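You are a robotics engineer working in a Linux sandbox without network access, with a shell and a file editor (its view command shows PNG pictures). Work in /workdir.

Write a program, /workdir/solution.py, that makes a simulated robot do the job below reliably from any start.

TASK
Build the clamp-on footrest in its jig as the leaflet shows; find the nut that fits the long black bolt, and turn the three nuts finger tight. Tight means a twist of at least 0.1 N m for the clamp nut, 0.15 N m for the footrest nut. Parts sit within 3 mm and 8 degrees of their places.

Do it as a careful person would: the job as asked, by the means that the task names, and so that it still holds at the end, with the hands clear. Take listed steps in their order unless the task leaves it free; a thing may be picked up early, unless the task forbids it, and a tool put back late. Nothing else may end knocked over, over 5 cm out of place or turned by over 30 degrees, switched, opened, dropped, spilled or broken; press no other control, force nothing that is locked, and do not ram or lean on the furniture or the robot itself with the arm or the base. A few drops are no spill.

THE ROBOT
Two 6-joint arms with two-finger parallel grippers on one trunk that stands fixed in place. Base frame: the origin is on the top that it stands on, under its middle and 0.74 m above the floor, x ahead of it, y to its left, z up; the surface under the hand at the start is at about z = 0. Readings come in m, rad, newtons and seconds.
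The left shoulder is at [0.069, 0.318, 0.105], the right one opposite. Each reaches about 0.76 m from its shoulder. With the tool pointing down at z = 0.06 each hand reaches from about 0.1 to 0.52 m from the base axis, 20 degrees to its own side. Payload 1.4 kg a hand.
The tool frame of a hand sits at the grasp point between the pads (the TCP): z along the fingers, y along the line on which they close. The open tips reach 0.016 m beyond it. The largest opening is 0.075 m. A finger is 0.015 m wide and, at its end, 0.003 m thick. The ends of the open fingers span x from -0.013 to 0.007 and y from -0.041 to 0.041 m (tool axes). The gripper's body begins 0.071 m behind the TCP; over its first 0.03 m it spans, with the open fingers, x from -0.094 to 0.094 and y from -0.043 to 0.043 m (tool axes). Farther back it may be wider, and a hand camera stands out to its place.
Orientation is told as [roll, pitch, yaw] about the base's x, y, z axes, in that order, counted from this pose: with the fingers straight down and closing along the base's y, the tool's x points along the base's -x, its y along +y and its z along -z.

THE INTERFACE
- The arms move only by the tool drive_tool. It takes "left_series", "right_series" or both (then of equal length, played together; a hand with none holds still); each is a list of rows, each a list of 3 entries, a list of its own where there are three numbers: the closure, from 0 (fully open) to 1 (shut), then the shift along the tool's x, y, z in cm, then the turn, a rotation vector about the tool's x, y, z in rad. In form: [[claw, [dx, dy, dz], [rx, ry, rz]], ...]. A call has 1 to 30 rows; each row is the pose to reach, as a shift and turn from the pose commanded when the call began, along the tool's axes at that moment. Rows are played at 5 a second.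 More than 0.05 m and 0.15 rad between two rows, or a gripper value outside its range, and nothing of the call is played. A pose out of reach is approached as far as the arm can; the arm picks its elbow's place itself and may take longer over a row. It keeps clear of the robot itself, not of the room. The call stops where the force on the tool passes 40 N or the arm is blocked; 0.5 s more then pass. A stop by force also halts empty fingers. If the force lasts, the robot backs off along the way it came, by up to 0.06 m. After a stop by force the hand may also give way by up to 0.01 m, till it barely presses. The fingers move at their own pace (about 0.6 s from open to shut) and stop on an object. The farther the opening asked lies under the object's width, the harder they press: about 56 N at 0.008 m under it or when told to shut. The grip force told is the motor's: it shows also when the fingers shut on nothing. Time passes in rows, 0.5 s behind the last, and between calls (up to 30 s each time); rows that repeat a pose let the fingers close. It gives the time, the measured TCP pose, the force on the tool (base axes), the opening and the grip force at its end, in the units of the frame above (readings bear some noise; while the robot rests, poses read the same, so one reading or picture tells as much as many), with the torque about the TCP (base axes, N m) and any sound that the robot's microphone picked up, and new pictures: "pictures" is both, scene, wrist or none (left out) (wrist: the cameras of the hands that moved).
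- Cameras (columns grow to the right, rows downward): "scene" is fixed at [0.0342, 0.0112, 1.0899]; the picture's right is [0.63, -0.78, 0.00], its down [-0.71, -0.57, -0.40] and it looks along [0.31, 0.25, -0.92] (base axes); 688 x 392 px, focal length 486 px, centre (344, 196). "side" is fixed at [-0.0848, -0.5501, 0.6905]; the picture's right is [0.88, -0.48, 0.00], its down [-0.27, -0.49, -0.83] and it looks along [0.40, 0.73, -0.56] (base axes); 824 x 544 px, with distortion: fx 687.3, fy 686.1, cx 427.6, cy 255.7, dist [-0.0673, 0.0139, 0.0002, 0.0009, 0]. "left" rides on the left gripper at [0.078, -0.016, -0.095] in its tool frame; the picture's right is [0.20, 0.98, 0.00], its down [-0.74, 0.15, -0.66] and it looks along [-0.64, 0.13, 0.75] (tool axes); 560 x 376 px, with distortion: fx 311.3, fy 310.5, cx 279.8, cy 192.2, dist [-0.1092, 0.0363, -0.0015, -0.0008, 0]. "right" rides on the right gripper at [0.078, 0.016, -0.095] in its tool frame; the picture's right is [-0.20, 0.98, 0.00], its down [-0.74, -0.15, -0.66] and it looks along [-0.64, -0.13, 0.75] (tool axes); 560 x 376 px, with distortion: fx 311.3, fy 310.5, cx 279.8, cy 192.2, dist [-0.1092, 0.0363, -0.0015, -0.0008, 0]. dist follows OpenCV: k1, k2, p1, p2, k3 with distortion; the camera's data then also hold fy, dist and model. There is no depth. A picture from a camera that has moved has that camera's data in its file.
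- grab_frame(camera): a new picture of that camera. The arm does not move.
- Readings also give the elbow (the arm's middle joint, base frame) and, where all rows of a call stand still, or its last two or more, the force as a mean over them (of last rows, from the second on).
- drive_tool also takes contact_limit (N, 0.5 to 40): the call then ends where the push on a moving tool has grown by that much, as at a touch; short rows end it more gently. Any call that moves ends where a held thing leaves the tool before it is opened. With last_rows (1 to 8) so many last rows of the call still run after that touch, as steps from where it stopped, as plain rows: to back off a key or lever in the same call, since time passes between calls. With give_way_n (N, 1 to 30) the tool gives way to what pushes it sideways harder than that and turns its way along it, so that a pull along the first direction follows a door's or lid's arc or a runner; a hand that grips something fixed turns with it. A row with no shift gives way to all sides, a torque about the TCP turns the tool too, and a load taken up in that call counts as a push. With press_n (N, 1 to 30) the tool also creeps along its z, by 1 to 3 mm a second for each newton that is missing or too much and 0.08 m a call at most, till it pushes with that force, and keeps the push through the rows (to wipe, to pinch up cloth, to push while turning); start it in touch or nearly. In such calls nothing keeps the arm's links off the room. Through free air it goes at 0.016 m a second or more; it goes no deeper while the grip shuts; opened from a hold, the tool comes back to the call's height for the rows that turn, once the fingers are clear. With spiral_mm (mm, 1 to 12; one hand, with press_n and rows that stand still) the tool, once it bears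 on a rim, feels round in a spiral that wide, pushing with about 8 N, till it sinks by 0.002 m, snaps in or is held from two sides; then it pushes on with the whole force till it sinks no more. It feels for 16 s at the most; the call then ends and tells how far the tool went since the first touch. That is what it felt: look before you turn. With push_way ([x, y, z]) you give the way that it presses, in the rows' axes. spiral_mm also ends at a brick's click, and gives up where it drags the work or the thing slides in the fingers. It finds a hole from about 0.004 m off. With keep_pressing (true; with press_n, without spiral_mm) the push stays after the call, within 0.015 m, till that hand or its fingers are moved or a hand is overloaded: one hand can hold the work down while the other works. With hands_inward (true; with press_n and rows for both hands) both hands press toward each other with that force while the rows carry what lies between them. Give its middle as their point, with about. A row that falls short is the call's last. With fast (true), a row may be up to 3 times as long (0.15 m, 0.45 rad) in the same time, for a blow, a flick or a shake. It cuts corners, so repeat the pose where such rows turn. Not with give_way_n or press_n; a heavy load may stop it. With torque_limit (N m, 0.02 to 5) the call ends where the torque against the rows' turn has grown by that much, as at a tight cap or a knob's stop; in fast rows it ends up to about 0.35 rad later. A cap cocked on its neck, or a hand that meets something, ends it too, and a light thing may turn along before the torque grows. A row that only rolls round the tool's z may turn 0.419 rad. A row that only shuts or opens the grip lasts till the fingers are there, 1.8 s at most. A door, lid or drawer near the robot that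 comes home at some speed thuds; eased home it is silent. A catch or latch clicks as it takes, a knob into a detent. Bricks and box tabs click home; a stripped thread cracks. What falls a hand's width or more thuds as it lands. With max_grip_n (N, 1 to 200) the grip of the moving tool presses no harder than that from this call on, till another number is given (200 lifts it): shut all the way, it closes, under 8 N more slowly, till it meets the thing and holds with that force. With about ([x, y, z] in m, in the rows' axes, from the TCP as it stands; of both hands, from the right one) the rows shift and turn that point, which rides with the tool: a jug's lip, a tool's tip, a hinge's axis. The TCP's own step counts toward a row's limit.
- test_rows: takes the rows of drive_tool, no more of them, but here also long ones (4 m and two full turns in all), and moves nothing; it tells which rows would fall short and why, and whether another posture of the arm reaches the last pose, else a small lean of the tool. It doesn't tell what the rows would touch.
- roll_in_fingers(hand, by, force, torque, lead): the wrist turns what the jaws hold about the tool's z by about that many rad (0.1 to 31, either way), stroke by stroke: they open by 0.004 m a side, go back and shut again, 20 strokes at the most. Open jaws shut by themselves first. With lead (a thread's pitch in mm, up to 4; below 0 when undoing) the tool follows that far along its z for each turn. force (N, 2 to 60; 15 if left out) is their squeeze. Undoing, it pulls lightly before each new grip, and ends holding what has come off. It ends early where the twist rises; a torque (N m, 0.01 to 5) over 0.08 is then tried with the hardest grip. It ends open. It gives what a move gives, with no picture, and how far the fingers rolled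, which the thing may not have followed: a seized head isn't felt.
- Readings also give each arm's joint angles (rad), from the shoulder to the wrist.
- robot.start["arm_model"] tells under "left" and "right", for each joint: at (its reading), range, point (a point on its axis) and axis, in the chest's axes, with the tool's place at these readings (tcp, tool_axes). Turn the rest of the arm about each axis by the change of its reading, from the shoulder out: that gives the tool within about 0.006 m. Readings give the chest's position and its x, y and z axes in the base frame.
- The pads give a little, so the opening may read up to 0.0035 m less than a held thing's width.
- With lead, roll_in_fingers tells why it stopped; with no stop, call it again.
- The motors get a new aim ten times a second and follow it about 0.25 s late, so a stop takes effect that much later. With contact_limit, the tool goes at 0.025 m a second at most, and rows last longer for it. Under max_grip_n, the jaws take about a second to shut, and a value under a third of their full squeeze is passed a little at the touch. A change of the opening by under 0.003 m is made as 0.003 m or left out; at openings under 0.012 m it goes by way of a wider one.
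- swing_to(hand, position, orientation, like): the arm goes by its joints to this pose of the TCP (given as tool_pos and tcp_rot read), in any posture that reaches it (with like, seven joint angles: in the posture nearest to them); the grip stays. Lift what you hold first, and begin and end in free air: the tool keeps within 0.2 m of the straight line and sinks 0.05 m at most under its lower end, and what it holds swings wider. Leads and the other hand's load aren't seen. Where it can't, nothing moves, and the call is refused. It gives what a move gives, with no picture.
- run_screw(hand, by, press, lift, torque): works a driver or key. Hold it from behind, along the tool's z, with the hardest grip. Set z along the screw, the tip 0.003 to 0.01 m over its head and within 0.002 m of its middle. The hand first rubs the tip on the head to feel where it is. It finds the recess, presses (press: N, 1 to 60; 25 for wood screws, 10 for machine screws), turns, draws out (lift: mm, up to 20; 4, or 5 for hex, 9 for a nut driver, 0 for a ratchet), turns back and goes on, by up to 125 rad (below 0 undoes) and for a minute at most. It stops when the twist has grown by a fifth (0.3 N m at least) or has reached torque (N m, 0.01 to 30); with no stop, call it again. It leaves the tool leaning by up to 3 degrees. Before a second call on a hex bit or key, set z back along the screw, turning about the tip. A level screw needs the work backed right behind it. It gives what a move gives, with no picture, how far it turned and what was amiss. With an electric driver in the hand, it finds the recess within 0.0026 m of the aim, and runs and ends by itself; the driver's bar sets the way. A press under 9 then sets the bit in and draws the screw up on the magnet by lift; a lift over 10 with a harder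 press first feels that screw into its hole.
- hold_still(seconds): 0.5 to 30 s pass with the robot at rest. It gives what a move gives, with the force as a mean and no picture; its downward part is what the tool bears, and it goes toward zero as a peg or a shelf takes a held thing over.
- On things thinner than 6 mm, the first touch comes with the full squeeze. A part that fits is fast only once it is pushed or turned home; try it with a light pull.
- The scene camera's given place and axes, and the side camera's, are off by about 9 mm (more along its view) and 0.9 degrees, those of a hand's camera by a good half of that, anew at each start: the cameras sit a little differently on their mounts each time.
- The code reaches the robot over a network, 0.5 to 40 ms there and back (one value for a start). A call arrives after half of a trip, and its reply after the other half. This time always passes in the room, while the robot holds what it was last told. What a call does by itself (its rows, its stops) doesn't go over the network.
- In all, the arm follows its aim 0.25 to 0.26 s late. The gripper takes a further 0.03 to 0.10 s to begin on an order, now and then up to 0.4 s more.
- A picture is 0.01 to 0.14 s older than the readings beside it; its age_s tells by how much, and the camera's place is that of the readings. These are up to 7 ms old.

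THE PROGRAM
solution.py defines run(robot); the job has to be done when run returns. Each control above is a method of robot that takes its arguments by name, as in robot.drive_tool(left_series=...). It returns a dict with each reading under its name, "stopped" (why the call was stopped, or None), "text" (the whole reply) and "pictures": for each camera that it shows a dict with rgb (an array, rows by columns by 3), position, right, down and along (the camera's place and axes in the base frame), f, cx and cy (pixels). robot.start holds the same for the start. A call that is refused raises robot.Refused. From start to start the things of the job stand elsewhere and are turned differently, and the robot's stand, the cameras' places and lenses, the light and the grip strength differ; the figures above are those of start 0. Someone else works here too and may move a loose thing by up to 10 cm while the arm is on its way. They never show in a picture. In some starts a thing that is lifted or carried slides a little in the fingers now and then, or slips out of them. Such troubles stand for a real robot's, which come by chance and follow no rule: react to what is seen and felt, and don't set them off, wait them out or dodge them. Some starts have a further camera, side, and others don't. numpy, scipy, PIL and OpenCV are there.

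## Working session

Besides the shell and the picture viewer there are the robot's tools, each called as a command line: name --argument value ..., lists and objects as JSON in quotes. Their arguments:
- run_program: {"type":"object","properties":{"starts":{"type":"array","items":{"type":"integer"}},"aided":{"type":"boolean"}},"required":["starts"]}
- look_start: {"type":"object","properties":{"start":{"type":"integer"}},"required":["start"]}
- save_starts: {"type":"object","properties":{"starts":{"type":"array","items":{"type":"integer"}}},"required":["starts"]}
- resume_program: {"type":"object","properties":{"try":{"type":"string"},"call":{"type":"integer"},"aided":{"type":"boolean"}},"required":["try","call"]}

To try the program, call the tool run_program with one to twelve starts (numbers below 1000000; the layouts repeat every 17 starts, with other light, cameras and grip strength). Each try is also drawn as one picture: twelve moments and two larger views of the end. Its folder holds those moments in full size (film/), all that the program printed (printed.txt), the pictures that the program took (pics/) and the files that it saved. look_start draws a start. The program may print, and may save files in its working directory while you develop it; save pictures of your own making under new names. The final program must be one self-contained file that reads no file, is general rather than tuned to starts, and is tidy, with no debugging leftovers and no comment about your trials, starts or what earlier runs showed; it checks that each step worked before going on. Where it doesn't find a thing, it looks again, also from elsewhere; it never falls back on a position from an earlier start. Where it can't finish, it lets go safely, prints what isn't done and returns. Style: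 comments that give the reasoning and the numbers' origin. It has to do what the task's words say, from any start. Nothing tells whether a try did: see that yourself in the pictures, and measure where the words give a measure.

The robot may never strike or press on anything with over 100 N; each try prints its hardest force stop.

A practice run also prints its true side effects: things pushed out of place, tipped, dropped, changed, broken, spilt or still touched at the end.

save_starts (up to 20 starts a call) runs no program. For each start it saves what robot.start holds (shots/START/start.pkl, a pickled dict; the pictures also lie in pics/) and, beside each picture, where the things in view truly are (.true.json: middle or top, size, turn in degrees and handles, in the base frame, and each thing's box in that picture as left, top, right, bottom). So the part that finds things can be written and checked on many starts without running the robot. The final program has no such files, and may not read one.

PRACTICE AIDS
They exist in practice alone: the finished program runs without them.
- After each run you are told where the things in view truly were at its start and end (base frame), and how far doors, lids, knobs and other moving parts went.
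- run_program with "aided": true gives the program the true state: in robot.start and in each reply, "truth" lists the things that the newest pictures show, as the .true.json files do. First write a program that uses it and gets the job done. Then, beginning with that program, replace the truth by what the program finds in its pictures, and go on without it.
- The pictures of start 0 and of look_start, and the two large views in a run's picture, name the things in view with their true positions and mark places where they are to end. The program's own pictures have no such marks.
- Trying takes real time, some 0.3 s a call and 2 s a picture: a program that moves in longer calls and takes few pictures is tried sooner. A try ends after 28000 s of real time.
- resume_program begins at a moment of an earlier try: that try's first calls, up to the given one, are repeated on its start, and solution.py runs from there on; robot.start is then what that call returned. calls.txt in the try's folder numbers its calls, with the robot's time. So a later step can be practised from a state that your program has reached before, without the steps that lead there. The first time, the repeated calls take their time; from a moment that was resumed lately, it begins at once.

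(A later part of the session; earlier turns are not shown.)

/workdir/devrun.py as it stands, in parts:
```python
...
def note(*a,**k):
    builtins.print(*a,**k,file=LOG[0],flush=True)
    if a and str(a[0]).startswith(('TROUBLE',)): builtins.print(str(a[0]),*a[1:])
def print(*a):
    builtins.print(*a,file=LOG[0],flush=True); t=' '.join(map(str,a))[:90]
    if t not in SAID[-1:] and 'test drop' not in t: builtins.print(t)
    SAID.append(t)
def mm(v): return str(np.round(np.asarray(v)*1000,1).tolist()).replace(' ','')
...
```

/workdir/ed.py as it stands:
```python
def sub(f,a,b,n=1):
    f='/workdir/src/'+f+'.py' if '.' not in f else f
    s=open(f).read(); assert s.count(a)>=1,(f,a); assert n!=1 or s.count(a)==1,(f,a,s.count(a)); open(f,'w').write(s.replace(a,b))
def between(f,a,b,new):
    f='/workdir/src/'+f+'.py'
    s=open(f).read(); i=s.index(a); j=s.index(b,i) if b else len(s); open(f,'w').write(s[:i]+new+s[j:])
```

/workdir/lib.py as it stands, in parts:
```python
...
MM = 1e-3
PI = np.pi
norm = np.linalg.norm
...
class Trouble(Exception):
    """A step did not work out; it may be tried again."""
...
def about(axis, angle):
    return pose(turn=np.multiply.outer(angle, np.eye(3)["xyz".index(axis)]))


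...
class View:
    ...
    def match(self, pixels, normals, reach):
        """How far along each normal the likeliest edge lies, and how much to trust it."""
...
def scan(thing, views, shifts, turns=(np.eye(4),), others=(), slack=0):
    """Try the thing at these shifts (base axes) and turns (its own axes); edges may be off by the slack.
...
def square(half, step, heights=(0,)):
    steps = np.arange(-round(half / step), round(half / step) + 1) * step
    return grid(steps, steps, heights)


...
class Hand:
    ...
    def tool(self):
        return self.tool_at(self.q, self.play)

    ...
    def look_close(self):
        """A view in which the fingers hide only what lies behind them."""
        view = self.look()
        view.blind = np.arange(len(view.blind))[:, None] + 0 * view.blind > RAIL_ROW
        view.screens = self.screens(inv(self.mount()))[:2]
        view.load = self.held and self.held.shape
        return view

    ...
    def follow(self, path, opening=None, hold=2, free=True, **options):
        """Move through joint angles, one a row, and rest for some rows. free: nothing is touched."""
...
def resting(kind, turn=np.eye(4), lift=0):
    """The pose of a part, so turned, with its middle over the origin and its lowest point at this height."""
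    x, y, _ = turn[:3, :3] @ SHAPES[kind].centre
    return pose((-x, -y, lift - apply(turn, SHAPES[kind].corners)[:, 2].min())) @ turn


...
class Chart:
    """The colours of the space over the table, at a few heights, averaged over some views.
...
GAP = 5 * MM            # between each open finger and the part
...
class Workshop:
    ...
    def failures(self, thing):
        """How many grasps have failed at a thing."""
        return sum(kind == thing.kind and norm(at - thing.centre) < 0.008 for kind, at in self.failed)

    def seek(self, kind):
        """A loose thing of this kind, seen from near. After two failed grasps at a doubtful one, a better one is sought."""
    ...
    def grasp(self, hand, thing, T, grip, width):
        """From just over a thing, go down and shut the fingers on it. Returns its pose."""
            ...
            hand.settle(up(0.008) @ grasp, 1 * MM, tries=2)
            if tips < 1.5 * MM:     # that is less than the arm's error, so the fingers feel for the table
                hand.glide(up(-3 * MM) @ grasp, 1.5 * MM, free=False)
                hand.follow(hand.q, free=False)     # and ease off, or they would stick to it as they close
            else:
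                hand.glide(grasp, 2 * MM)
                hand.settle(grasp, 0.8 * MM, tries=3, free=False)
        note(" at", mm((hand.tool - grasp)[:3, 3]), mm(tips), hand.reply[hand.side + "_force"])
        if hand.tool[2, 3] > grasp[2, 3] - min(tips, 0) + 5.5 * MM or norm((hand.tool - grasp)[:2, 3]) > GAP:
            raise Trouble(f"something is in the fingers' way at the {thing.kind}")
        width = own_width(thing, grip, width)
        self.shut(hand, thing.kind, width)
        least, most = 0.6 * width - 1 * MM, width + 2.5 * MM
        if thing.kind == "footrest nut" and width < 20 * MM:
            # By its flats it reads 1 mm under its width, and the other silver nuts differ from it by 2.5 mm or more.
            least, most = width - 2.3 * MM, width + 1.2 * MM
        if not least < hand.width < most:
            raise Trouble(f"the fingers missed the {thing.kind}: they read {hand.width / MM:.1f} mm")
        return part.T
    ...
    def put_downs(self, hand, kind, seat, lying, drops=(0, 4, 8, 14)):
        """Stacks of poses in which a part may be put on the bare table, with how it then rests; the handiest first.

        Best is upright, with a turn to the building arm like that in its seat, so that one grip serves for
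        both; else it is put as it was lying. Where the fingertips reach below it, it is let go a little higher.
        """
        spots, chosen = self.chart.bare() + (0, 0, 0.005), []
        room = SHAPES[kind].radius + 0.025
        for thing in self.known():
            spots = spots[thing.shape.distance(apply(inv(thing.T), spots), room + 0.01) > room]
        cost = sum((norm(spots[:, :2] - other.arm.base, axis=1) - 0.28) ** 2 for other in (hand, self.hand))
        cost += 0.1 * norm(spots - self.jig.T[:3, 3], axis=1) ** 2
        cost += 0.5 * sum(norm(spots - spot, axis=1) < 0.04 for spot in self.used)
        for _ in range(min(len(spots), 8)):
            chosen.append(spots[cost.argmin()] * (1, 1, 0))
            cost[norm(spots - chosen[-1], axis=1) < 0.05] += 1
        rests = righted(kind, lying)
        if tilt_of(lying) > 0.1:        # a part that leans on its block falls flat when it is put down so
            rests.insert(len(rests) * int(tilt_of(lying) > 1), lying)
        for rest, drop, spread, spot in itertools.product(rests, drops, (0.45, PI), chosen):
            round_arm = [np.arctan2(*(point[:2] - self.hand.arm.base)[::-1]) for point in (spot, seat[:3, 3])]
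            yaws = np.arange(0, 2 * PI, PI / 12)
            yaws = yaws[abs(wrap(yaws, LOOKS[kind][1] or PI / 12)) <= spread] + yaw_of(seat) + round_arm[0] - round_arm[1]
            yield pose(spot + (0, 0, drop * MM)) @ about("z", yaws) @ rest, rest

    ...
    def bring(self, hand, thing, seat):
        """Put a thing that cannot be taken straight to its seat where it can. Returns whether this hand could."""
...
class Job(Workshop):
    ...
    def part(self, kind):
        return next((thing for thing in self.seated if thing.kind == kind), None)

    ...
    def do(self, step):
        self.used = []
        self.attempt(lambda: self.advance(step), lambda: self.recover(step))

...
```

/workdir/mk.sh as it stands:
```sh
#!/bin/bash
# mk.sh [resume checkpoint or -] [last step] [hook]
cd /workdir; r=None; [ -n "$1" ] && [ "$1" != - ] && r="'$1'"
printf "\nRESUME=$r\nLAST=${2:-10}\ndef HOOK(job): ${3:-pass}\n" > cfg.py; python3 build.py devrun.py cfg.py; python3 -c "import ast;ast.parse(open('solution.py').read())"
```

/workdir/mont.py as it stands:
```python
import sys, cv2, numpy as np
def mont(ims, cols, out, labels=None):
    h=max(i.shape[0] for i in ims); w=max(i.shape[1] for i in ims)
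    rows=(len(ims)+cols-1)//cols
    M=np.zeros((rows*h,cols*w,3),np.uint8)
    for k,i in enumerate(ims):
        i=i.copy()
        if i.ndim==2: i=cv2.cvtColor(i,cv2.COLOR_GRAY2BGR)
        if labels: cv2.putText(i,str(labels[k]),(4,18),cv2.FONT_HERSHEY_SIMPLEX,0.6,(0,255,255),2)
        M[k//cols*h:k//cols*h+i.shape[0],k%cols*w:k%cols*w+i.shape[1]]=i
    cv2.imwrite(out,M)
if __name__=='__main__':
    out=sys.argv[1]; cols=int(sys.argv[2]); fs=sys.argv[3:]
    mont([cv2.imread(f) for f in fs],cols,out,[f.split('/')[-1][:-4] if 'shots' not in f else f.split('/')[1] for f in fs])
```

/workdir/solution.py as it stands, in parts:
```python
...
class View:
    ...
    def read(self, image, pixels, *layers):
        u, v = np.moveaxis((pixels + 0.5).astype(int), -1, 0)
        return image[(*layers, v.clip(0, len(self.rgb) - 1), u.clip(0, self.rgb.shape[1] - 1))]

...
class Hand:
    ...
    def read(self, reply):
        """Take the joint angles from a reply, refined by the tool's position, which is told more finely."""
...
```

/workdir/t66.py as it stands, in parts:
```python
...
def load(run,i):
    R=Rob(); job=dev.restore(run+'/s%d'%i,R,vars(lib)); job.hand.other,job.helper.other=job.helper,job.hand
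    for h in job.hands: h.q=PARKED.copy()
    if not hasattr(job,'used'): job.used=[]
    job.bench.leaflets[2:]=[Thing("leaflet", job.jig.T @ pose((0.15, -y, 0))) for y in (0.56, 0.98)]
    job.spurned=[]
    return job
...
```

resume_program --try "046_start214" --call 332 --aided true

```text
start 214: the program ran to its end; ended at 704 s after 2 calls; force stops 0; side effects: none; picture: runs/047_start214/film.png
truly, at the start (base frame, m): clamp u-bolt middle [0.183, 0.235, 0.033], turned -90.0 degrees; long black footrest bolt middle [0.268, 0.298, 0.053], turned -87.0 degrees; crash bar tube middle [0.073, 0.109, 0.014], turned -127.0 degrees; clamp saddle middle [0.354, 0.31, 0.007], turned 133.0 degrees; footrest bracket middle [0.178, 0.052, 0.012], turned -108.0 degrees; footrest rubber middle [0.33, 0.172, 0.036], turned 145.0 degrees; footrest washer middle [0.336, -0.104, 0.002], turned -88.0 degrees; clamp nut middle [0.27, 0.199, 0.006], turned 162.0 degrees; clamp nut middle [0.156, -0.092, 0.006], turned -141.0 degrees; footrest nut middle [0.457, -0.151, 0.007], turned -95.0 degrees; large bezel middle [0.293, -0.335, 0.007], turned -90.0 degrees; small bezel middle [0.288, -0.253, 0.007], turned -90.0 degrees; leaflet middle [0.517, 0.148, 0.133], turned -92.0 degrees; fuel gauge middle [0.2, -0.261, 0.013], turned -90.0 degrees; speedometer middle [0.2, -0.34, 0.013], turned -90.0 degrees; undersize nut middle [0.263, -0.105, 0.007], turned -70.0 degrees
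truly, at the end (base frame, m): clamp u-bolt middle [-0.07, 0.114, 0.004], turned -86.0 degrees; long black footrest bolt middle [0.298, 0.038, 0.099], turned 148.0 degrees; crash bar tube middle [0.073, 0.109, 0.014], turned -127.0 degrees; clamp saddle middle [0.354, 0.31, 0.007], turned 133.0 degrees; footrest bracket middle [0.178, 0.052, 0.012], turned -108.0 degrees; footrest rubber middle [0.33, 0.172, 0.036], turned 145.0 degrees; footrest washer middle [0.336, -0.104, 0.002], turned -88.0 degrees; clamp nut middle [0.27, 0.199, 0.006], turned 162.0 degrees; clamp nut middle [0.156, -0.092, 0.006], turned -141.0 degrees; footrest nut middle [0.457, -0.151, 0.007], turned -95.0 degrees; warning bulb middle [0.173, -0.458, 0.016], turned -90.0 degrees; warning bulb middle [0.173, -0.416, 0.016], turned -90.0 degrees; speedometer middle [0.2, -0.34, 0.013], turned -90.0 degrees; large bezel middle [0.293, -0.335, 0.007], turned -90.0 degrees; fuel gauge middle [0.2, -0.261, 0.013], turned -90.0 degrees; small bezel middle [0.288, -0.253, 0.007], turned -90.0 degrees
{'stopped': None, 'time': 704.0, 'left_tool_pos': [-0.0807, 0.1227, 0.0245], 'left_tcp_rot': [-0.029, -0.134, -2.969], 'left_force': [0.1, 1.2, 4.5], 'left_mean force': [0.04, 1.26, 5.11], 'left_moment': [-0.13, 0.04, 0.01], 'left_width': 0.0556, 'left_grip_force': 0.0, 'left_joint angles': [2.285, -0.045, 0.0, 2.264, 0.84, 1.463, -0.681], 'left_elbow': [0.055, 0.294, 0.369], "left joints allow a turn about the tool's z of": [1.396, -1.396]}
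```

```bash
cd /workdir && cp old/final_046/solution.py solution.py; ls runs/047_start214/pics | tail -6; python3 - <<'E'
import glob,json,cv2
from mont import mont
fs=sorted(glob.glob('runs/046_start214/pics/*_left.png'))
sel=[]
for f in fs:
    d=json.load(open(f[:-3]+'json')); p=d['position']
    if p[0]<0.05 and p[1]<0.2 and p[2]<0.17: sel.append(f); print(f[-12:],[round(x,3) for x in p])
now=sorted(glob.glob('runs/047_start214/pics/*_left.png'))[-1]
use=[sel[0],sel[1],sel[2],now]
mont([cv2.imread(f) for f in use],2,'v/m.png',[f[-12:-4] for f in use])
E
```

```text
376_scene.json
376_scene.png
377_left.json
377_left.png
326_left.png [0.005, 0.17, 0.141]
368_left.png [0.009, 0.152, 0.128]
393_left.png [-0.025, 0.15, 0.143]
413_left.png [0.028, 0.152, 0.125]
438_left.png [0.02, 0.152, 0.087]
461_left.png [-0.043, 0.149, 0.163]
483_left.png [-0.05, 0.138, 0.159]
519_left.png [0.029, 0.171, 0.118]
```

View /workdir/v/m.png

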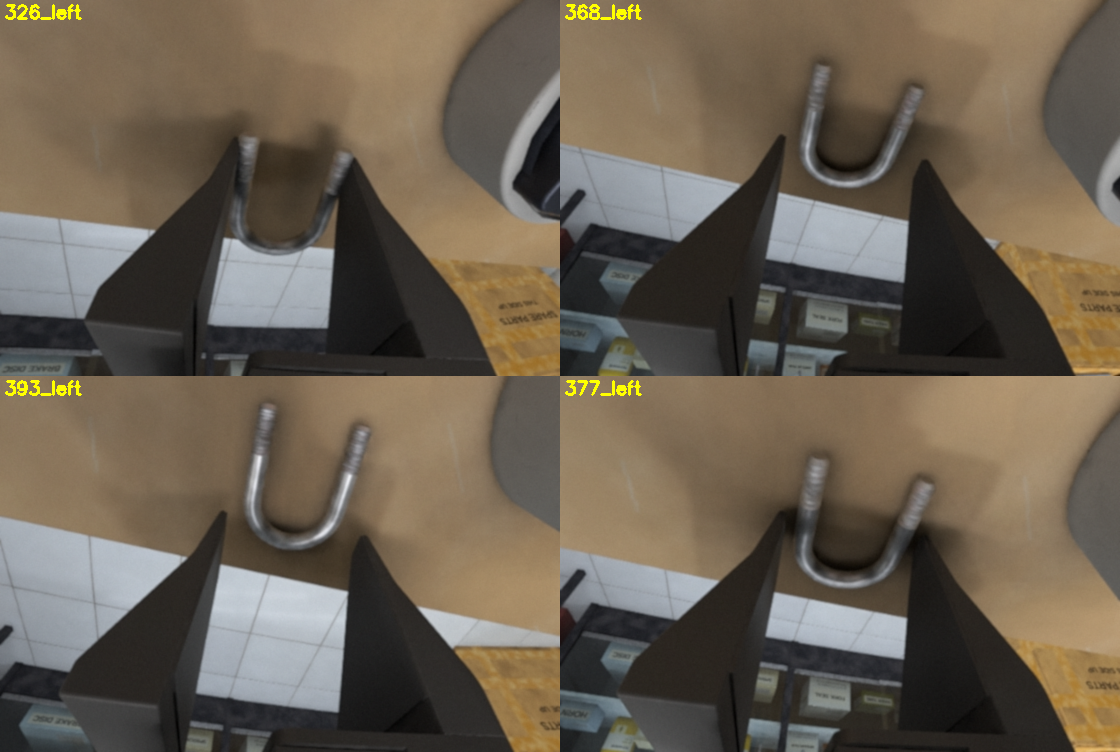

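```bash
cd /workdir && python3 - <<'E'
import re,glob,numpy as np
rows=[]
for f in glob.glob('runs/0[34]*/notes.txt'):
    pos=None; side='left'
    for l in open(f):
        m=re.match(r'inspect .*? \[[^\]]*\] ([\w -]+) \[([-\d.,]+)\] ([\d.]+) (P?)',l)
        if m: pos=eval(m[2]); kind=m[1]; per=m[4] or float(m[3])>0.1 and kind=='bracket' or pos[2]>1 and kind=='washer'; side='left'
        if l.startswith('bring right'): side='right'
        m=re.match(r' at \[([-\d.,]+)\] ([-\d.]+)',l)
        if m and pos and float(m[2])<1.5 and side=='left' and not per:
            rows.append((pos[0],pos[1],eval(m[1])[2]+float(m[2]),int(f.split('start')[1].split('/')[0])))
A=np.array(rows); print(len(A))
d=A[:,:2]-(60,300); ang=np.arctan2(d[:,1],d[:,0]); r=np.hypot(*d.T)
for a0 in np.arange(-2.4,1.8,0.4):
    line='%5.1f'%a0
    for r0,r1 in((0,200),(200,320),(320,450),(450,700)):
        k=(ang>=a0)&(ang<a0+.4)&(r>=r0)&(r<r1)
        line+='   %3d %5.1f±%3.1f'%(k.sum(),np.median(A[k,2]),A[k,2].std()) if k.any() else ' '*16
    print(line)
E
```

```text
46
 -2.4                                                                
 -2.0                                                                
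 -1.6                     3   3.0±1.4     1   3.0±0.0                
 -1.2     3   2.5±1.4     5   2.4±0.8     2   3.4±0.4     1   1.8±0.0
 -0.8     1   3.0±0.0     7   3.0±3.0     5   1.2±0.3     5   2.3±0.7
 -0.4                                     2   4.9±3.7                
 -0.0     1   1.5±0.0     2   2.1±0.2     5   1.3±0.2                
  0.4     1   2.9±0.0                                                
  0.8                     2   2.1±0.4                                
  1.2                                                                
  1.6                                                                
```

```bash
cd /workdir && cat > e.py <<'E'
from ed import *
sub('j_work','''        if hand.tool[2, 3] > grasp[2, 3] - min(tips, 0) + 5.5 * MM or norm((hand.tool - grasp)[:2, 3]) > GAP:
            raise Trouble(f"something is in the fingers' way at the {thing.kind}")
''','''        high = hand.tool[2, 3] - grasp[2, 3] + min(tips, 0)
        if high > (12 if self.failures(thing) else 5.5) * MM or norm((hand.tool - grasp)[:2, 3]) > GAP:
            raise Trouble(f"something is in the fingers' way at the {thing.kind}")
        if high > 5.5 * MM:
            # Stopped again, they stand on something low, or on the table where the arm errs the most. The part
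            # may then be as much higher, along the ray on which the camera saw it.
            hand.follow(hand.q, free=False)
            ray = view.T[:3, 3] - part.centre
            shifts = square(1.5 * MM, 0.5 * MM) + np.outer(np.linspace(0, high, 5), ray / ray[2])[:, None]
            before = part.T  # DEV
            part.T, score = scan(part, [hand.look_close()], shifts.reshape(-1, 3), others=others)
            note(" high", mm(high), round(score, 2), mm((part.T - before)[:3, 3]))
''')
sub('j_work','''        cost += 0.5 * sum(norm(spots - spot, axis=1) < 0.04 for spot in self.used)
''','''        cost += 0.5 * sum(norm(spots - spot, axis=1) < 0.04 for spot in self.used)
        cost += 0.3 * (spots[:, 0] < hand.arm.base[0])      # back there, the arm is far from where it was calibrated
''')
E
python3 e.py && cat >> devrun.py <<'E'

def REAR(job,spot=(-0.07,0.114)):
    """practice only: lays the U-bolt flat behind the arm"""
    global righted
    job.do(job.steps[0]); job.steps[0]=job.steps[0]
    step=job.steps[1]; bare,r=Chart.bare,righted
    Chart.bare=lambda s: np.array([[*spot,0.]]); righted=lambda kind,lying: [resting(kind,about("y",PI/2)@about("z",s*PI/2)) for s in (1,-1)]
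    try: print('carry',job.bring(job.hand,job.seek('U-bolt'),job.jig.T@step.seat))
    finally: Chart.bare,righted=bare,r
E
./mk.sh - 2 "REAR(job)"
```

```text
(no output)
```

run_program --starts '[214]' --aided true

```text
start 214: the program ran to its end; ended at 474 s after 266 calls; force stops 0; side effects: none; picture: runs/048_start214/film.png
truly, at the start (base frame, m): clamp u-bolt middle [0.183, 0.235, 0.033], turned -90.0 degrees; long black footrest bolt middle [0.268, 0.298, 0.053], turned -87.0 degrees; crash bar tube middle [0.073, 0.109, 0.014], turned -127.0 degrees; clamp saddle middle [0.354, 0.31, 0.007], turned 133.0 degrees; footrest bracket middle [0.178, 0.052, 0.012], turned -108.0 degrees; footrest rubber middle [0.33, 0.172, 0.036], turned 145.0 degrees; footrest washer middle [0.336, -0.104, 0.002], turned -88.0 degrees; clamp nut middle [0.27, 0.199, 0.006], turned 162.0 degrees; clamp nut middle [0.156, -0.092, 0.006], turned -141.0 degrees; footrest nut middle [0.457, -0.151, 0.007], turned -95.0 degrees; large bezel middle [0.293, -0.335, 0.007], turned -90.0 degrees; small bezel middle [0.288, -0.253, 0.007], turned -90.0 degrees; leaflet middle [0.517, 0.148, 0.133], turned -92.0 degrees; fuel gauge middle [0.2, -0.261, 0.013], turned -90.0 degrees; speedometer middle [0.2, -0.34, 0.013], turned -90.0 degrees; undersize nut middle [0.263, -0.105, 0.007], turned -70.0 degrees
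truly, at the end (base frame, m): clamp u-bolt middle [0.298, 0.11, 0.042], turned -90.0 degrees; long black footrest bolt middle [0.298, 0.038, 0.099], turned -148.0 degrees; crash bar tube middle [0.073, 0.109, 0.014], turned -127.0 degrees; clamp saddle middle [0.354, 0.31, 0.007], turned 133.0 degrees; footrest bracket middle [0.178, 0.052, 0.012], turned -108.0 degrees; footrest rubber middle [0.33, 0.172, 0.036], turned 145.0 degrees; footrest washer middle [0.336, -0.104, 0.002], turned -88.0 degrees; clamp nut middle [0.27, 0.199, 0.006], turned 162.0 degrees; clamp nut middle [0.156, -0.092, 0.006], turned -141.0 degrees; footrest nut middle [0.457, -0.151, 0.007], turned -95.0 degrees; warning bulb middle [0.173, -0.458, 0.016], turned -90.0 degrees; warning bulb middle [0.173, -0.416, 0.016], turned -90.0 degrees; speedometer middle [0.2, -0.34, 0.013], turned -90.0 degrees; large bezel middle [0.293, -0.335, 0.007], turned -90.0 degrees; fuel gauge middle [0.2, -0.261, 0.013], turned -90.0 degrees; small bezel middle [0.288, -0.253, 0.007], turned -90.0 degrees
carry False
DONE
```

```bash
cd /workdir && ls && wc -l src/* && diff old/src_046/j_work.py src/j_work.py
```

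```text
__pycache__
build.py
cfg.py
dev.py
devrun.py
e.py
e1.py
e2.py
e3.py
e4.py
ed.py
edge.py
exp1.py
exp2.py
exp3.py
exp4.py
exp5.py
exp6.py
final.py
fingfit.py
jigfit.py
k1.py
k2.py
k3.py
k4.py
k5.py
kin.py
kinfit.py
lib.py
mk.sh
mont.py
o1
off.py
offl.py
old
p1.py
p2.py
p3.py
p4.py
p5.py
partfit.py
pics
probe.py
rp.py
runs
ry.py
selfit.py
selfm.pkl
selfx.npy
shapefit.py
shapes.py
shots
solution.py
src
start0
states.pkl
sw1.txt
sw2.txt
t.py
t10.py
t11.py
t12.py
t13.py
t14.py
t15.py
t16.py
t17.py
t18.py
t19.py
t2.py
t20.py
t21.py
t22.py
t23.py
t24.py
t25.py
t26.py
t27.py
t28.py
t29.py
t3.py
t30.py
t31.py
t32.py
t33.py
t34.py
t35.py
t36.py
t37.py
t38.py
t39.py
t4.py
t40.py
t41.py
t42.py
t43.py
t44.py
t45.py
t46.py
t47.py
t48.py
t49.py
t5.py
t50.py
t51.py
t52.py
t53.py
t54.py
t55.py
t56.py
t57.py
t58.py
t59.py
t6.py
t60.py
t61.py
t62.py
t63.py
t64.py
t65.py
t66.py
t67.py
t68.py
t69.py
t7.py
t70.py
t71.py
t8.py
t9.py
tr.pkl
tr.py
truthtab.py
v
vis.py
    94 src/a_geom.py
   212 src/b_shapes.py
    78 src/c_arm.py
   212 src/d_view.py
   322 src/e_hand.py
   285 src/f_plan.py
   163 src/g_calib.py
   368 src/h_find.py
   186 src/i_grip.py
   406 src/j_work.py
   564 src/k_job.py
  2890 total
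253c253,254
<         if hand.tool[2, 3] > grasp[2, 3] - min(tips, 0) + 5.5 * MM or norm((hand.tool - grasp)[:2, 3]) > GAP:
---
>         high = hand.tool[2, 3] - grasp[2, 3] + min(tips, 0)
>         if high > (12 if self.failures(thing) else 5.5) * MM or norm((hand.tool - grasp)[:2, 3]) > GAP:
254a256,264
>         if high > 5.5 * MM:
>             # Stopped again, they stand on something low, or on the table where the arm errs the most. The part
>             # may then be as much higher, along the ray on which the camera saw it.
>             hand.follow(hand.q, free=False)
>             ray = view.T[:3, 3] - part.centre
>             shifts = square(1.5 * MM, 0.5 * MM) + np.outer(np.linspace(0, high, 5), ray / ray[2])[:, None]
>             before = part.T  # DEV
>             part.T, score = scan(part, [hand.look_close()], shifts.reshape(-1, 3), others=others)
>             note(" high", mm(high), round(score, 2), mm((part.T - before)[:3, 3]))
308a319
>         cost += 0.3 * (spots[:, 0] < hand.arm.base[0])      # back there, the arm is far from where it was calibrated
```

```bash
cd /workdir && sed -n 195,345p src/j_work.py
```

```text
        """Grip a thing that may have any of these poses, as planned. Returns its pose."""
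        _, grip, width, (way, *_) = plan
        bench, opening, T, slant = self.bench, width + 2 * GAP, poses[way % len(poses)], SLANTS[way // len(poses)]
        top = apply(T, thing.shape.corners)[:, 2].max() - (T @ grip)[2, 3] + TIP
        over = hand.solve(way_up(np.linspace(0.02, LIFT[-1] if slant.any() else top + 0.018, 8), slant) @ T @ grip)
        good = (hand.arm.room(over) > 0.03) & (bench.clearance(hand, over, opening) > 0.003) & (hand.own_gap(over) > 0.006)
        hand.grip(opening)
        try:
            bench.travel(hand, over[max(np.cumprod(good).sum() - 1, 0)])
            return self.grasp(hand, thing, T, grip, width)
        except Trouble:
            self.spurned.append(T @ grip)
            self.failed.append((thing.kind, thing.centre))
            self.let_go(hand, opening)
            raise

    def take(self, hand, thing, poses, plan):
        """Grip a thing and lift it."""
        bench, part = self.bench, self.take_hold(hand, thing, poses, plan)
        bench.things.remove(thing)
        hand.held, hand.held_width = Thing(thing.kind, inv(hand.tool) @ part), hand.width
        hand.held.T[1, 3] -= hand.held.centre[1]         # closing has drawn it to the middle
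        if thing.kind == "rubber":      # its grooves, 9 mm apart, show from so near
            hand.held.shape = rubber_shape(hand.width / MM, range(9, 64, 9))
        self.home = part if tilt_of(part) < 0.01 and thing not in self.seated and not thing.perched else None
        self.lying = lying_of(thing)
        bench.back_off(hand, thing.lift)
        if thing.kind == "U-bolt" and self.home is not None:
            bench.fixed.append(Thing("stand", up(-part[2, 3]) @ part @ about("z", PI / 2)))
        self.look_at_held(hand)

    def grasp(self, hand, thing, T, grip, width):
        """From just over a thing, go down and shut the fingers on it. Returns its pose."""
        # From here the camera shows how the fingers stand to it, whatever the arm's errors are.
        view, part = hand.look_close(), Thing(thing.kind, T)
        others = [other for other in self.near(thing.centre) if other is not thing]
        part.T, score = scan(part, [view], square(5 * MM, 0.5 * MM), others=others)
        note(" over", round(score, 2), mm((part.T - T)[:3, 3]))
        self.robot.note("over", view=view.T, part=(part.kind, part.T), T=T, tool=hand.tool, mount=hand.mount(), width=hand.width)
        if score > 0.6 * thing.score:
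            part.T = locate(part, [view], [1 * MM, 1 * MM, 0, 0, 0, 0.03], (2, 2), others)
        elif self.failures(thing):      # it has been found here again, so it only shows badly from above
            part.T = T
        else:
            raise Trouble(f"the {thing.kind} has moved")
        grasp = part.T @ grip
        tips = min(apply(T, shape.corners)[:, 2].min() for shape, T in hand.screens(grasp)[:2])
        tips -= PLATE * (thing.perched and JIG.distance(apply(inv(self.jig.T), grasp[None, :3, 3] * (1, 1, 0)), 0.01)[0] < 0.01)
        with contextlib.suppress(FellShort):    # next to its own body, the robot may refuse the last millimetres
            hand.glide(up(0.008) @ grasp)
            hand.settle(up(0.008) @ grasp, 1 * MM, tries=2)
            if tips < 1.5 * MM:     # that is less than the arm's error, so the fingers feel for the table
                hand.glide(up(-3 * MM) @ grasp, 1.5 * MM, free=False)
                hand.follow(hand.q, free=False)     # and ease off, or they would stick to it as they close
            else:
                hand.glide(grasp, 2 * MM)
                hand.settle(grasp, 0.8 * MM, tries=3, free=False)
        note(" at", mm((hand.tool - grasp)[:3, 3]), mm(tips), hand.reply[hand.side + "_force"])
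        high = hand.tool[2, 3] - grasp[2, 3] + min(tips, 0)
        if high > (12 if self.failures(thing) else 5.5) * MM or norm((hand.tool - grasp)[:2, 3]) > GAP:
            raise Trouble(f"something is in the fingers' way at the {thing.kind}")
        if high > 5.5 * MM:
            # Stopped again, they stand on something low, or on the table where the arm errs the most. The part
            # may then be as much higher, along the ray on which the camera saw it.
            hand.follow(hand.q, free=False)
            ray = view.T[:3, 3] - part.centre
            shifts = square(1.5 * MM, 0.5 * MM) + np.outer(np.linspace(0, high, 5), ray / ray[2])[:, None]
            before = part.T  # DEV
            part.T, score = scan(part, [hand.look_close()], shifts.reshape(-1, 3), others=others)
            note(" high", mm(high), round(score, 2), mm((part.T - before)[:3, 3]))
        width = own_width(thing, grip, width)
        self.shut(hand, thing.kind, width)
        least, most = 0.6 * width - 1 * MM, width + 2.5 * MM
        if thing.kind == "footrest nut" and width < 20 * MM:
            # By its flats it reads 1 mm under its width, and the other silver nuts differ from it by 2.5 mm or more.
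            least, most = width - 2.3 * MM, width + 1.2 * MM
        if not least < hand.width < most:
            raise Trouble(f"the fingers missed the {thing.kind}: they read {hand.width / MM:.1f} mm")
        return part.T

    @staticmethod
    def shut(hand, kind, width):
        """Shut the fingers on a part. Where they meet a nut's flange, they try again a little higher."""
        hand.grip(0, SQUEEZE.get(kind, 200))
        for _ in range(2):
            if "nut" in kind and width + 2 * MM < hand.width < width + 8 * MM:
                note("  flange", hand.width)
                hand.grip(width + 2 * GAP)
                hand.glide(up(2 * MM) @ hand.tool, free=False)
                hand.grip(0)

    @staticmethod
    def still_held(hand):
        if hand.width < hand.held_width - 3 * MM:
            raise Trouble(f"the {hand.held.kind} has slipped out")

    def look_at_held(self, hand):
        """See whether the held part has slid down. More than that cannot be told from one picture."""
        self.still_held(hand)
        part, views = Thing(hand.held.kind, hand.tool @ hand.held.T, hand.held.shape), [hand.look_close()]
        near = scan(part, views, square(1 * MM, 0.5 * MM, np.arange(-4, 4.1, 0.5) * MM))
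        far = scan(part, views, still_gripped(part, hand.tool, hand.width, square(1 * MM, 0.5 * MM, np.arange(-50, 0, 0.5) * MM)))
        note(" held %.2f %.2f" % (near[1], far[1]), mm((near[0] - part.T)[2, 3]), mm((far[0] - part.T)[2, 3]))
        if far[1] > near[1] + 0.05:
            hand.held.T = inv(hand.tool) @ far[0]

    def let_go(self, hand, opening, height=0.035):
        hand.grip(opening)
        hand.held = None
        self.bench.back_off(hand, height)

    def put_downs(self, hand, kind, seat, lying, drops=(0, 4, 8, 14)):
        """Stacks of poses in which a part may be put on the bare table, with how it then rests; the handiest first.

        Best is upright, with a turn to the building arm like that in its seat, so that one grip serves for
        both; else it is put as it was lying. Where the fingertips reach below it, it is let go a little higher.
        """
        spots, chosen = self.chart.bare() + (0, 0, 0.005), []
        room = SHAPES[kind].radius + 0.025
        for thing in self.known():
            spots = spots[thing.shape.distance(apply(inv(thing.T), spots), room + 0.01) > room]
        cost = sum((norm(spots[:, :2] - other.arm.base, axis=1) - 0.28) ** 2 for other in (hand, self.hand))
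        cost += 0.1 * norm(spots - self.jig.T[:3, 3], axis=1) ** 2
        cost += 0.5 * sum(norm(spots - spot, axis=1) < 0.04 for spot in self.used)
        cost += 0.3 * (spots[:, 0] < hand.arm.base[0])      # back there, the arm is far from where it was calibrated
        for _ in range(min(len(spots), 8)):
            chosen.append(spots[cost.argmin()] * (1, 1, 0))
            cost[norm(spots - chosen[-1], axis=1) < 0.05] += 1
        rests = righted(kind, lying)
        if tilt_of(lying) > 0.1:        # a part that leans on its block falls flat when it is put down so
            rests.insert(len(rests) * int(tilt_of(lying) > 1), lying)
        for rest, drop, spread, spot in itertools.product(rests, drops, (0.45, PI), chosen):
            round_arm = [np.arctan2(*(point[:2] - self.hand.arm.base)[::-1]) for point in (spot, seat[:3, 3])]
            yaws = np.arange(0, 2 * PI, PI / 12)
            yaws = yaws[abs(wrap(yaws, LOOKS[kind][1] or PI / 12)) <= spread] + yaw_of(seat) + round_arm[0] - round_arm[1]
            yield pose(spot + (0, 0, drop * MM)) @ about("z", yaws) @ rest, rest

    def put_aside(self, hand, seat):
        """Put the held part down: back where it was, or else wherever that can be done."""
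        kind, shape = hand.held.kind, SHAPES[hand.held.kind]
        home = [] if self.home is None else [(self.home[None], resting(kind))]
        # If it has slid or swung too far in the fingers for anything else, it goes down as it hangs now.
        hanging = resting(kind, pose(turn=turn_of(hand.tool @ hand.held.T)))
        for poses, rest in itertools.chain(home, self.put_downs(hand, kind, seat, self.lying),
                                           self.put_downs(hand, kind, seat, hanging, (0, 8, 16, 24, 32))):
            plan = plan_grip(self.bench, hand, (inv(hand.held.T)[None], np.full(1, hand.width), np.zeros(1)),
                             [raised(poses, LIFT + 2 * MM)])
            if plan:
                break
        else:
            raise Trouble(f"there is no place to put the {kind} down")
```

```bash
cd /workdir && grep -n "def square" -A8 src/*.py; grep -n "^def scan" -A32 src/*.py; cat mk.sh; cat final.py; cat build.py
```

```text
src/d_view.py:210:def square(half, step, heights=(0,)):
src/d_view.py-211-    steps = np.arange(-round(half / step), round(half / step) + 1) * step
src/d_view.py-212-    return grid(steps, steps, heights)
src/d_view.py:185:def scan(thing, views, shifts, turns=(np.eye(4),), others=(), slack=0):
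src/d_view.py-186-    """Try the thing at these shifts (base axes) and turns (its own axes); edges may be off by the slack.
src/d_view.py-187-
src/d_view.py-188-    Returns the best pose and its score: 1 if the pictures have an edge along all of its edges, 0 by chance,
src/d_view.py-189-    and -1 if it is hidden.
src/d_view.py-190-    """
src/d_view.py-191-    best = thing.T, -1
src/d_view.py-192-    for turn in turns:
src/d_view.py-193-        T, total, count = thing.T @ turn, 0, 0
src/d_view.py-194-        for view in views:
src/d_view.py-195-            camera = inv(view.T)
src/d_view.py-196-            points, _, normals = view.edges(thing.shape, camera @ T,
src/d_view.py-197-                                            [(other.shape, camera @ other.T) for other in others if other is not thing])
src/d_view.py-198-            every = slice(None, None, len(points) // 120 + 1)
src/d_view.py-199-            points = apply(camera @ T, points[every])
src/d_view.py-200-            at = view.pixels(np.float32(points) + np.float32(shifts @ camera[:3, :3].T)[:, None])
src/d_view.py-201-            grain = (view.read(view.grains, at, np.digitize(view.focal[0] * slack / points[:, 2], (1.4, 2.8, 5.6)))
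src/d_view.py-202-                     if slack else view.read(view.grain, at))
src/d_view.py-203-            agree = (grain * (normals[every] @ (1, -1j)) ** 2).real
src/d_view.py-204-            total, count = total + (agree * view.shows(at)).sum(1), count + len(points)
src/d_view.py-205-        if count and total.max() / max(count, 40) > best[1]:
src/d_view.py-206-            best = pose(shifts[total.argmax()]) @ T, total.max() / max(count, 40)
src/d_view.py-207-    return best
src/d_view.py-208-
src/d_view.py-209-
src/d_view.py-210-def square(half, step, heights=(0,)):
src/d_view.py-211-    steps = np.arange(-round(half / step), round(half / step) + 1) * step
src/d_view.py-212-    return grid(steps, steps, heights)
#!/bin/bash
# mk.sh [resume checkpoint or -] [last step] [hook]
cd /workdir; r=None; [ -n "$1" ] && [ "$1" != - ] && r="'$1'"
printf "\nRESUME=$r\nLAST=${2:-10}\ndef HOOK(job): ${3:-pass}\n" > cfg.py; python3 build.py devrun.py cfg.py; python3 -c "import ast;ast.parse(open('solution.py').read())"
"""writes the self-contained solution.py: src without the notes"""
import ast,glob,re,sys
text=''.join(open(f).read() for f in sorted(glob.glob('src/*.py')))
lines=text.split('\n'); drop=set()
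for n in ast.walk(ast.parse(text)):
    if isinstance(n,ast.Expr) and isinstance(n.value,ast.Call):
        f=n.value.func
        if (isinstance(f,ast.Name) and f.id=='note') or (isinstance(f,ast.Attribute) and f.attr=='note'):
            drop|=set(range(n.lineno-1,n.end_lineno))
drop|={i for i,l in enumerate(lines) if l.rstrip().endswith('# DEV')}
out='\n'.join(l for i,l in enumerate(lines) if i not in drop)
tree=ast.parse(out)
assert not re.search(r'\b(note|mm)\(',out),re.findall(r'.*\b(?:note|mm)\(.*',out)
for fn in ast.walk(tree):
    if isinstance(fn,ast.FunctionDef):
        st={n.id for n in ast.walk(fn) if isinstance(n,ast.Name) and isinstance(n.ctx,ast.Store)}|{a.arg for a in fn.args.args}|{h.name for h in ast.walk(fn) if isinstance(h,ast.ExceptHandler) and h.name}
        ld={n.id for n in ast.walk(fn) if isinstance(n,ast.Name) and isinstance(n.ctx,ast.Load)}
        u=st-ld-{'_','self'}
        if u: print('unused in',fn.name,u)
names=[n.name for n in ast.walk(tree) if isinstance(n,(ast.FunctionDef,ast.ClassDef))]+[t.id for n in tree.body if isinstance(n,ast.Assign) for x in n.targets for t in ast.walk(x) if isinstance(t,ast.Name)]
for n in names:
    if len(re.findall(r'\b'+n+r'\b',out))<2 and not n.startswith('__'): print('never used:',n)
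for i,l in enumerate(out.split('\n')):
    if len(l)>130: print('long',i+1,len(l))
open(sys.argv[1] if len(sys.argv)>1 else 'solution.py','w').write(out); print(out.count('\n'),'lines')
"""python3 build.py [extra files]: concatenates src/*.py (and dev files) into solution.py"""
import sys,glob
src=''.join(open(f).read() for f in sorted(glob.glob('/workdir/src/*.py')))
open('/workdir/lib.py','w').write(src)
open('/workdir/solution.py','w').write(src+''.join(open(f).read() for f in sys.argv[1:]))
```

```bash
cd /workdir && python3 build.py && python3 final.py && python3 -c "
import ast;ast.parse(open('solution.py').read())" && cp solution.py old/final_049.py && rm -rf old/src_049 && cp -r src old/src_049 && grep -n "open(\|pickle\|truth\|DEV" solution.py | head
```

```text
2857 lines
```

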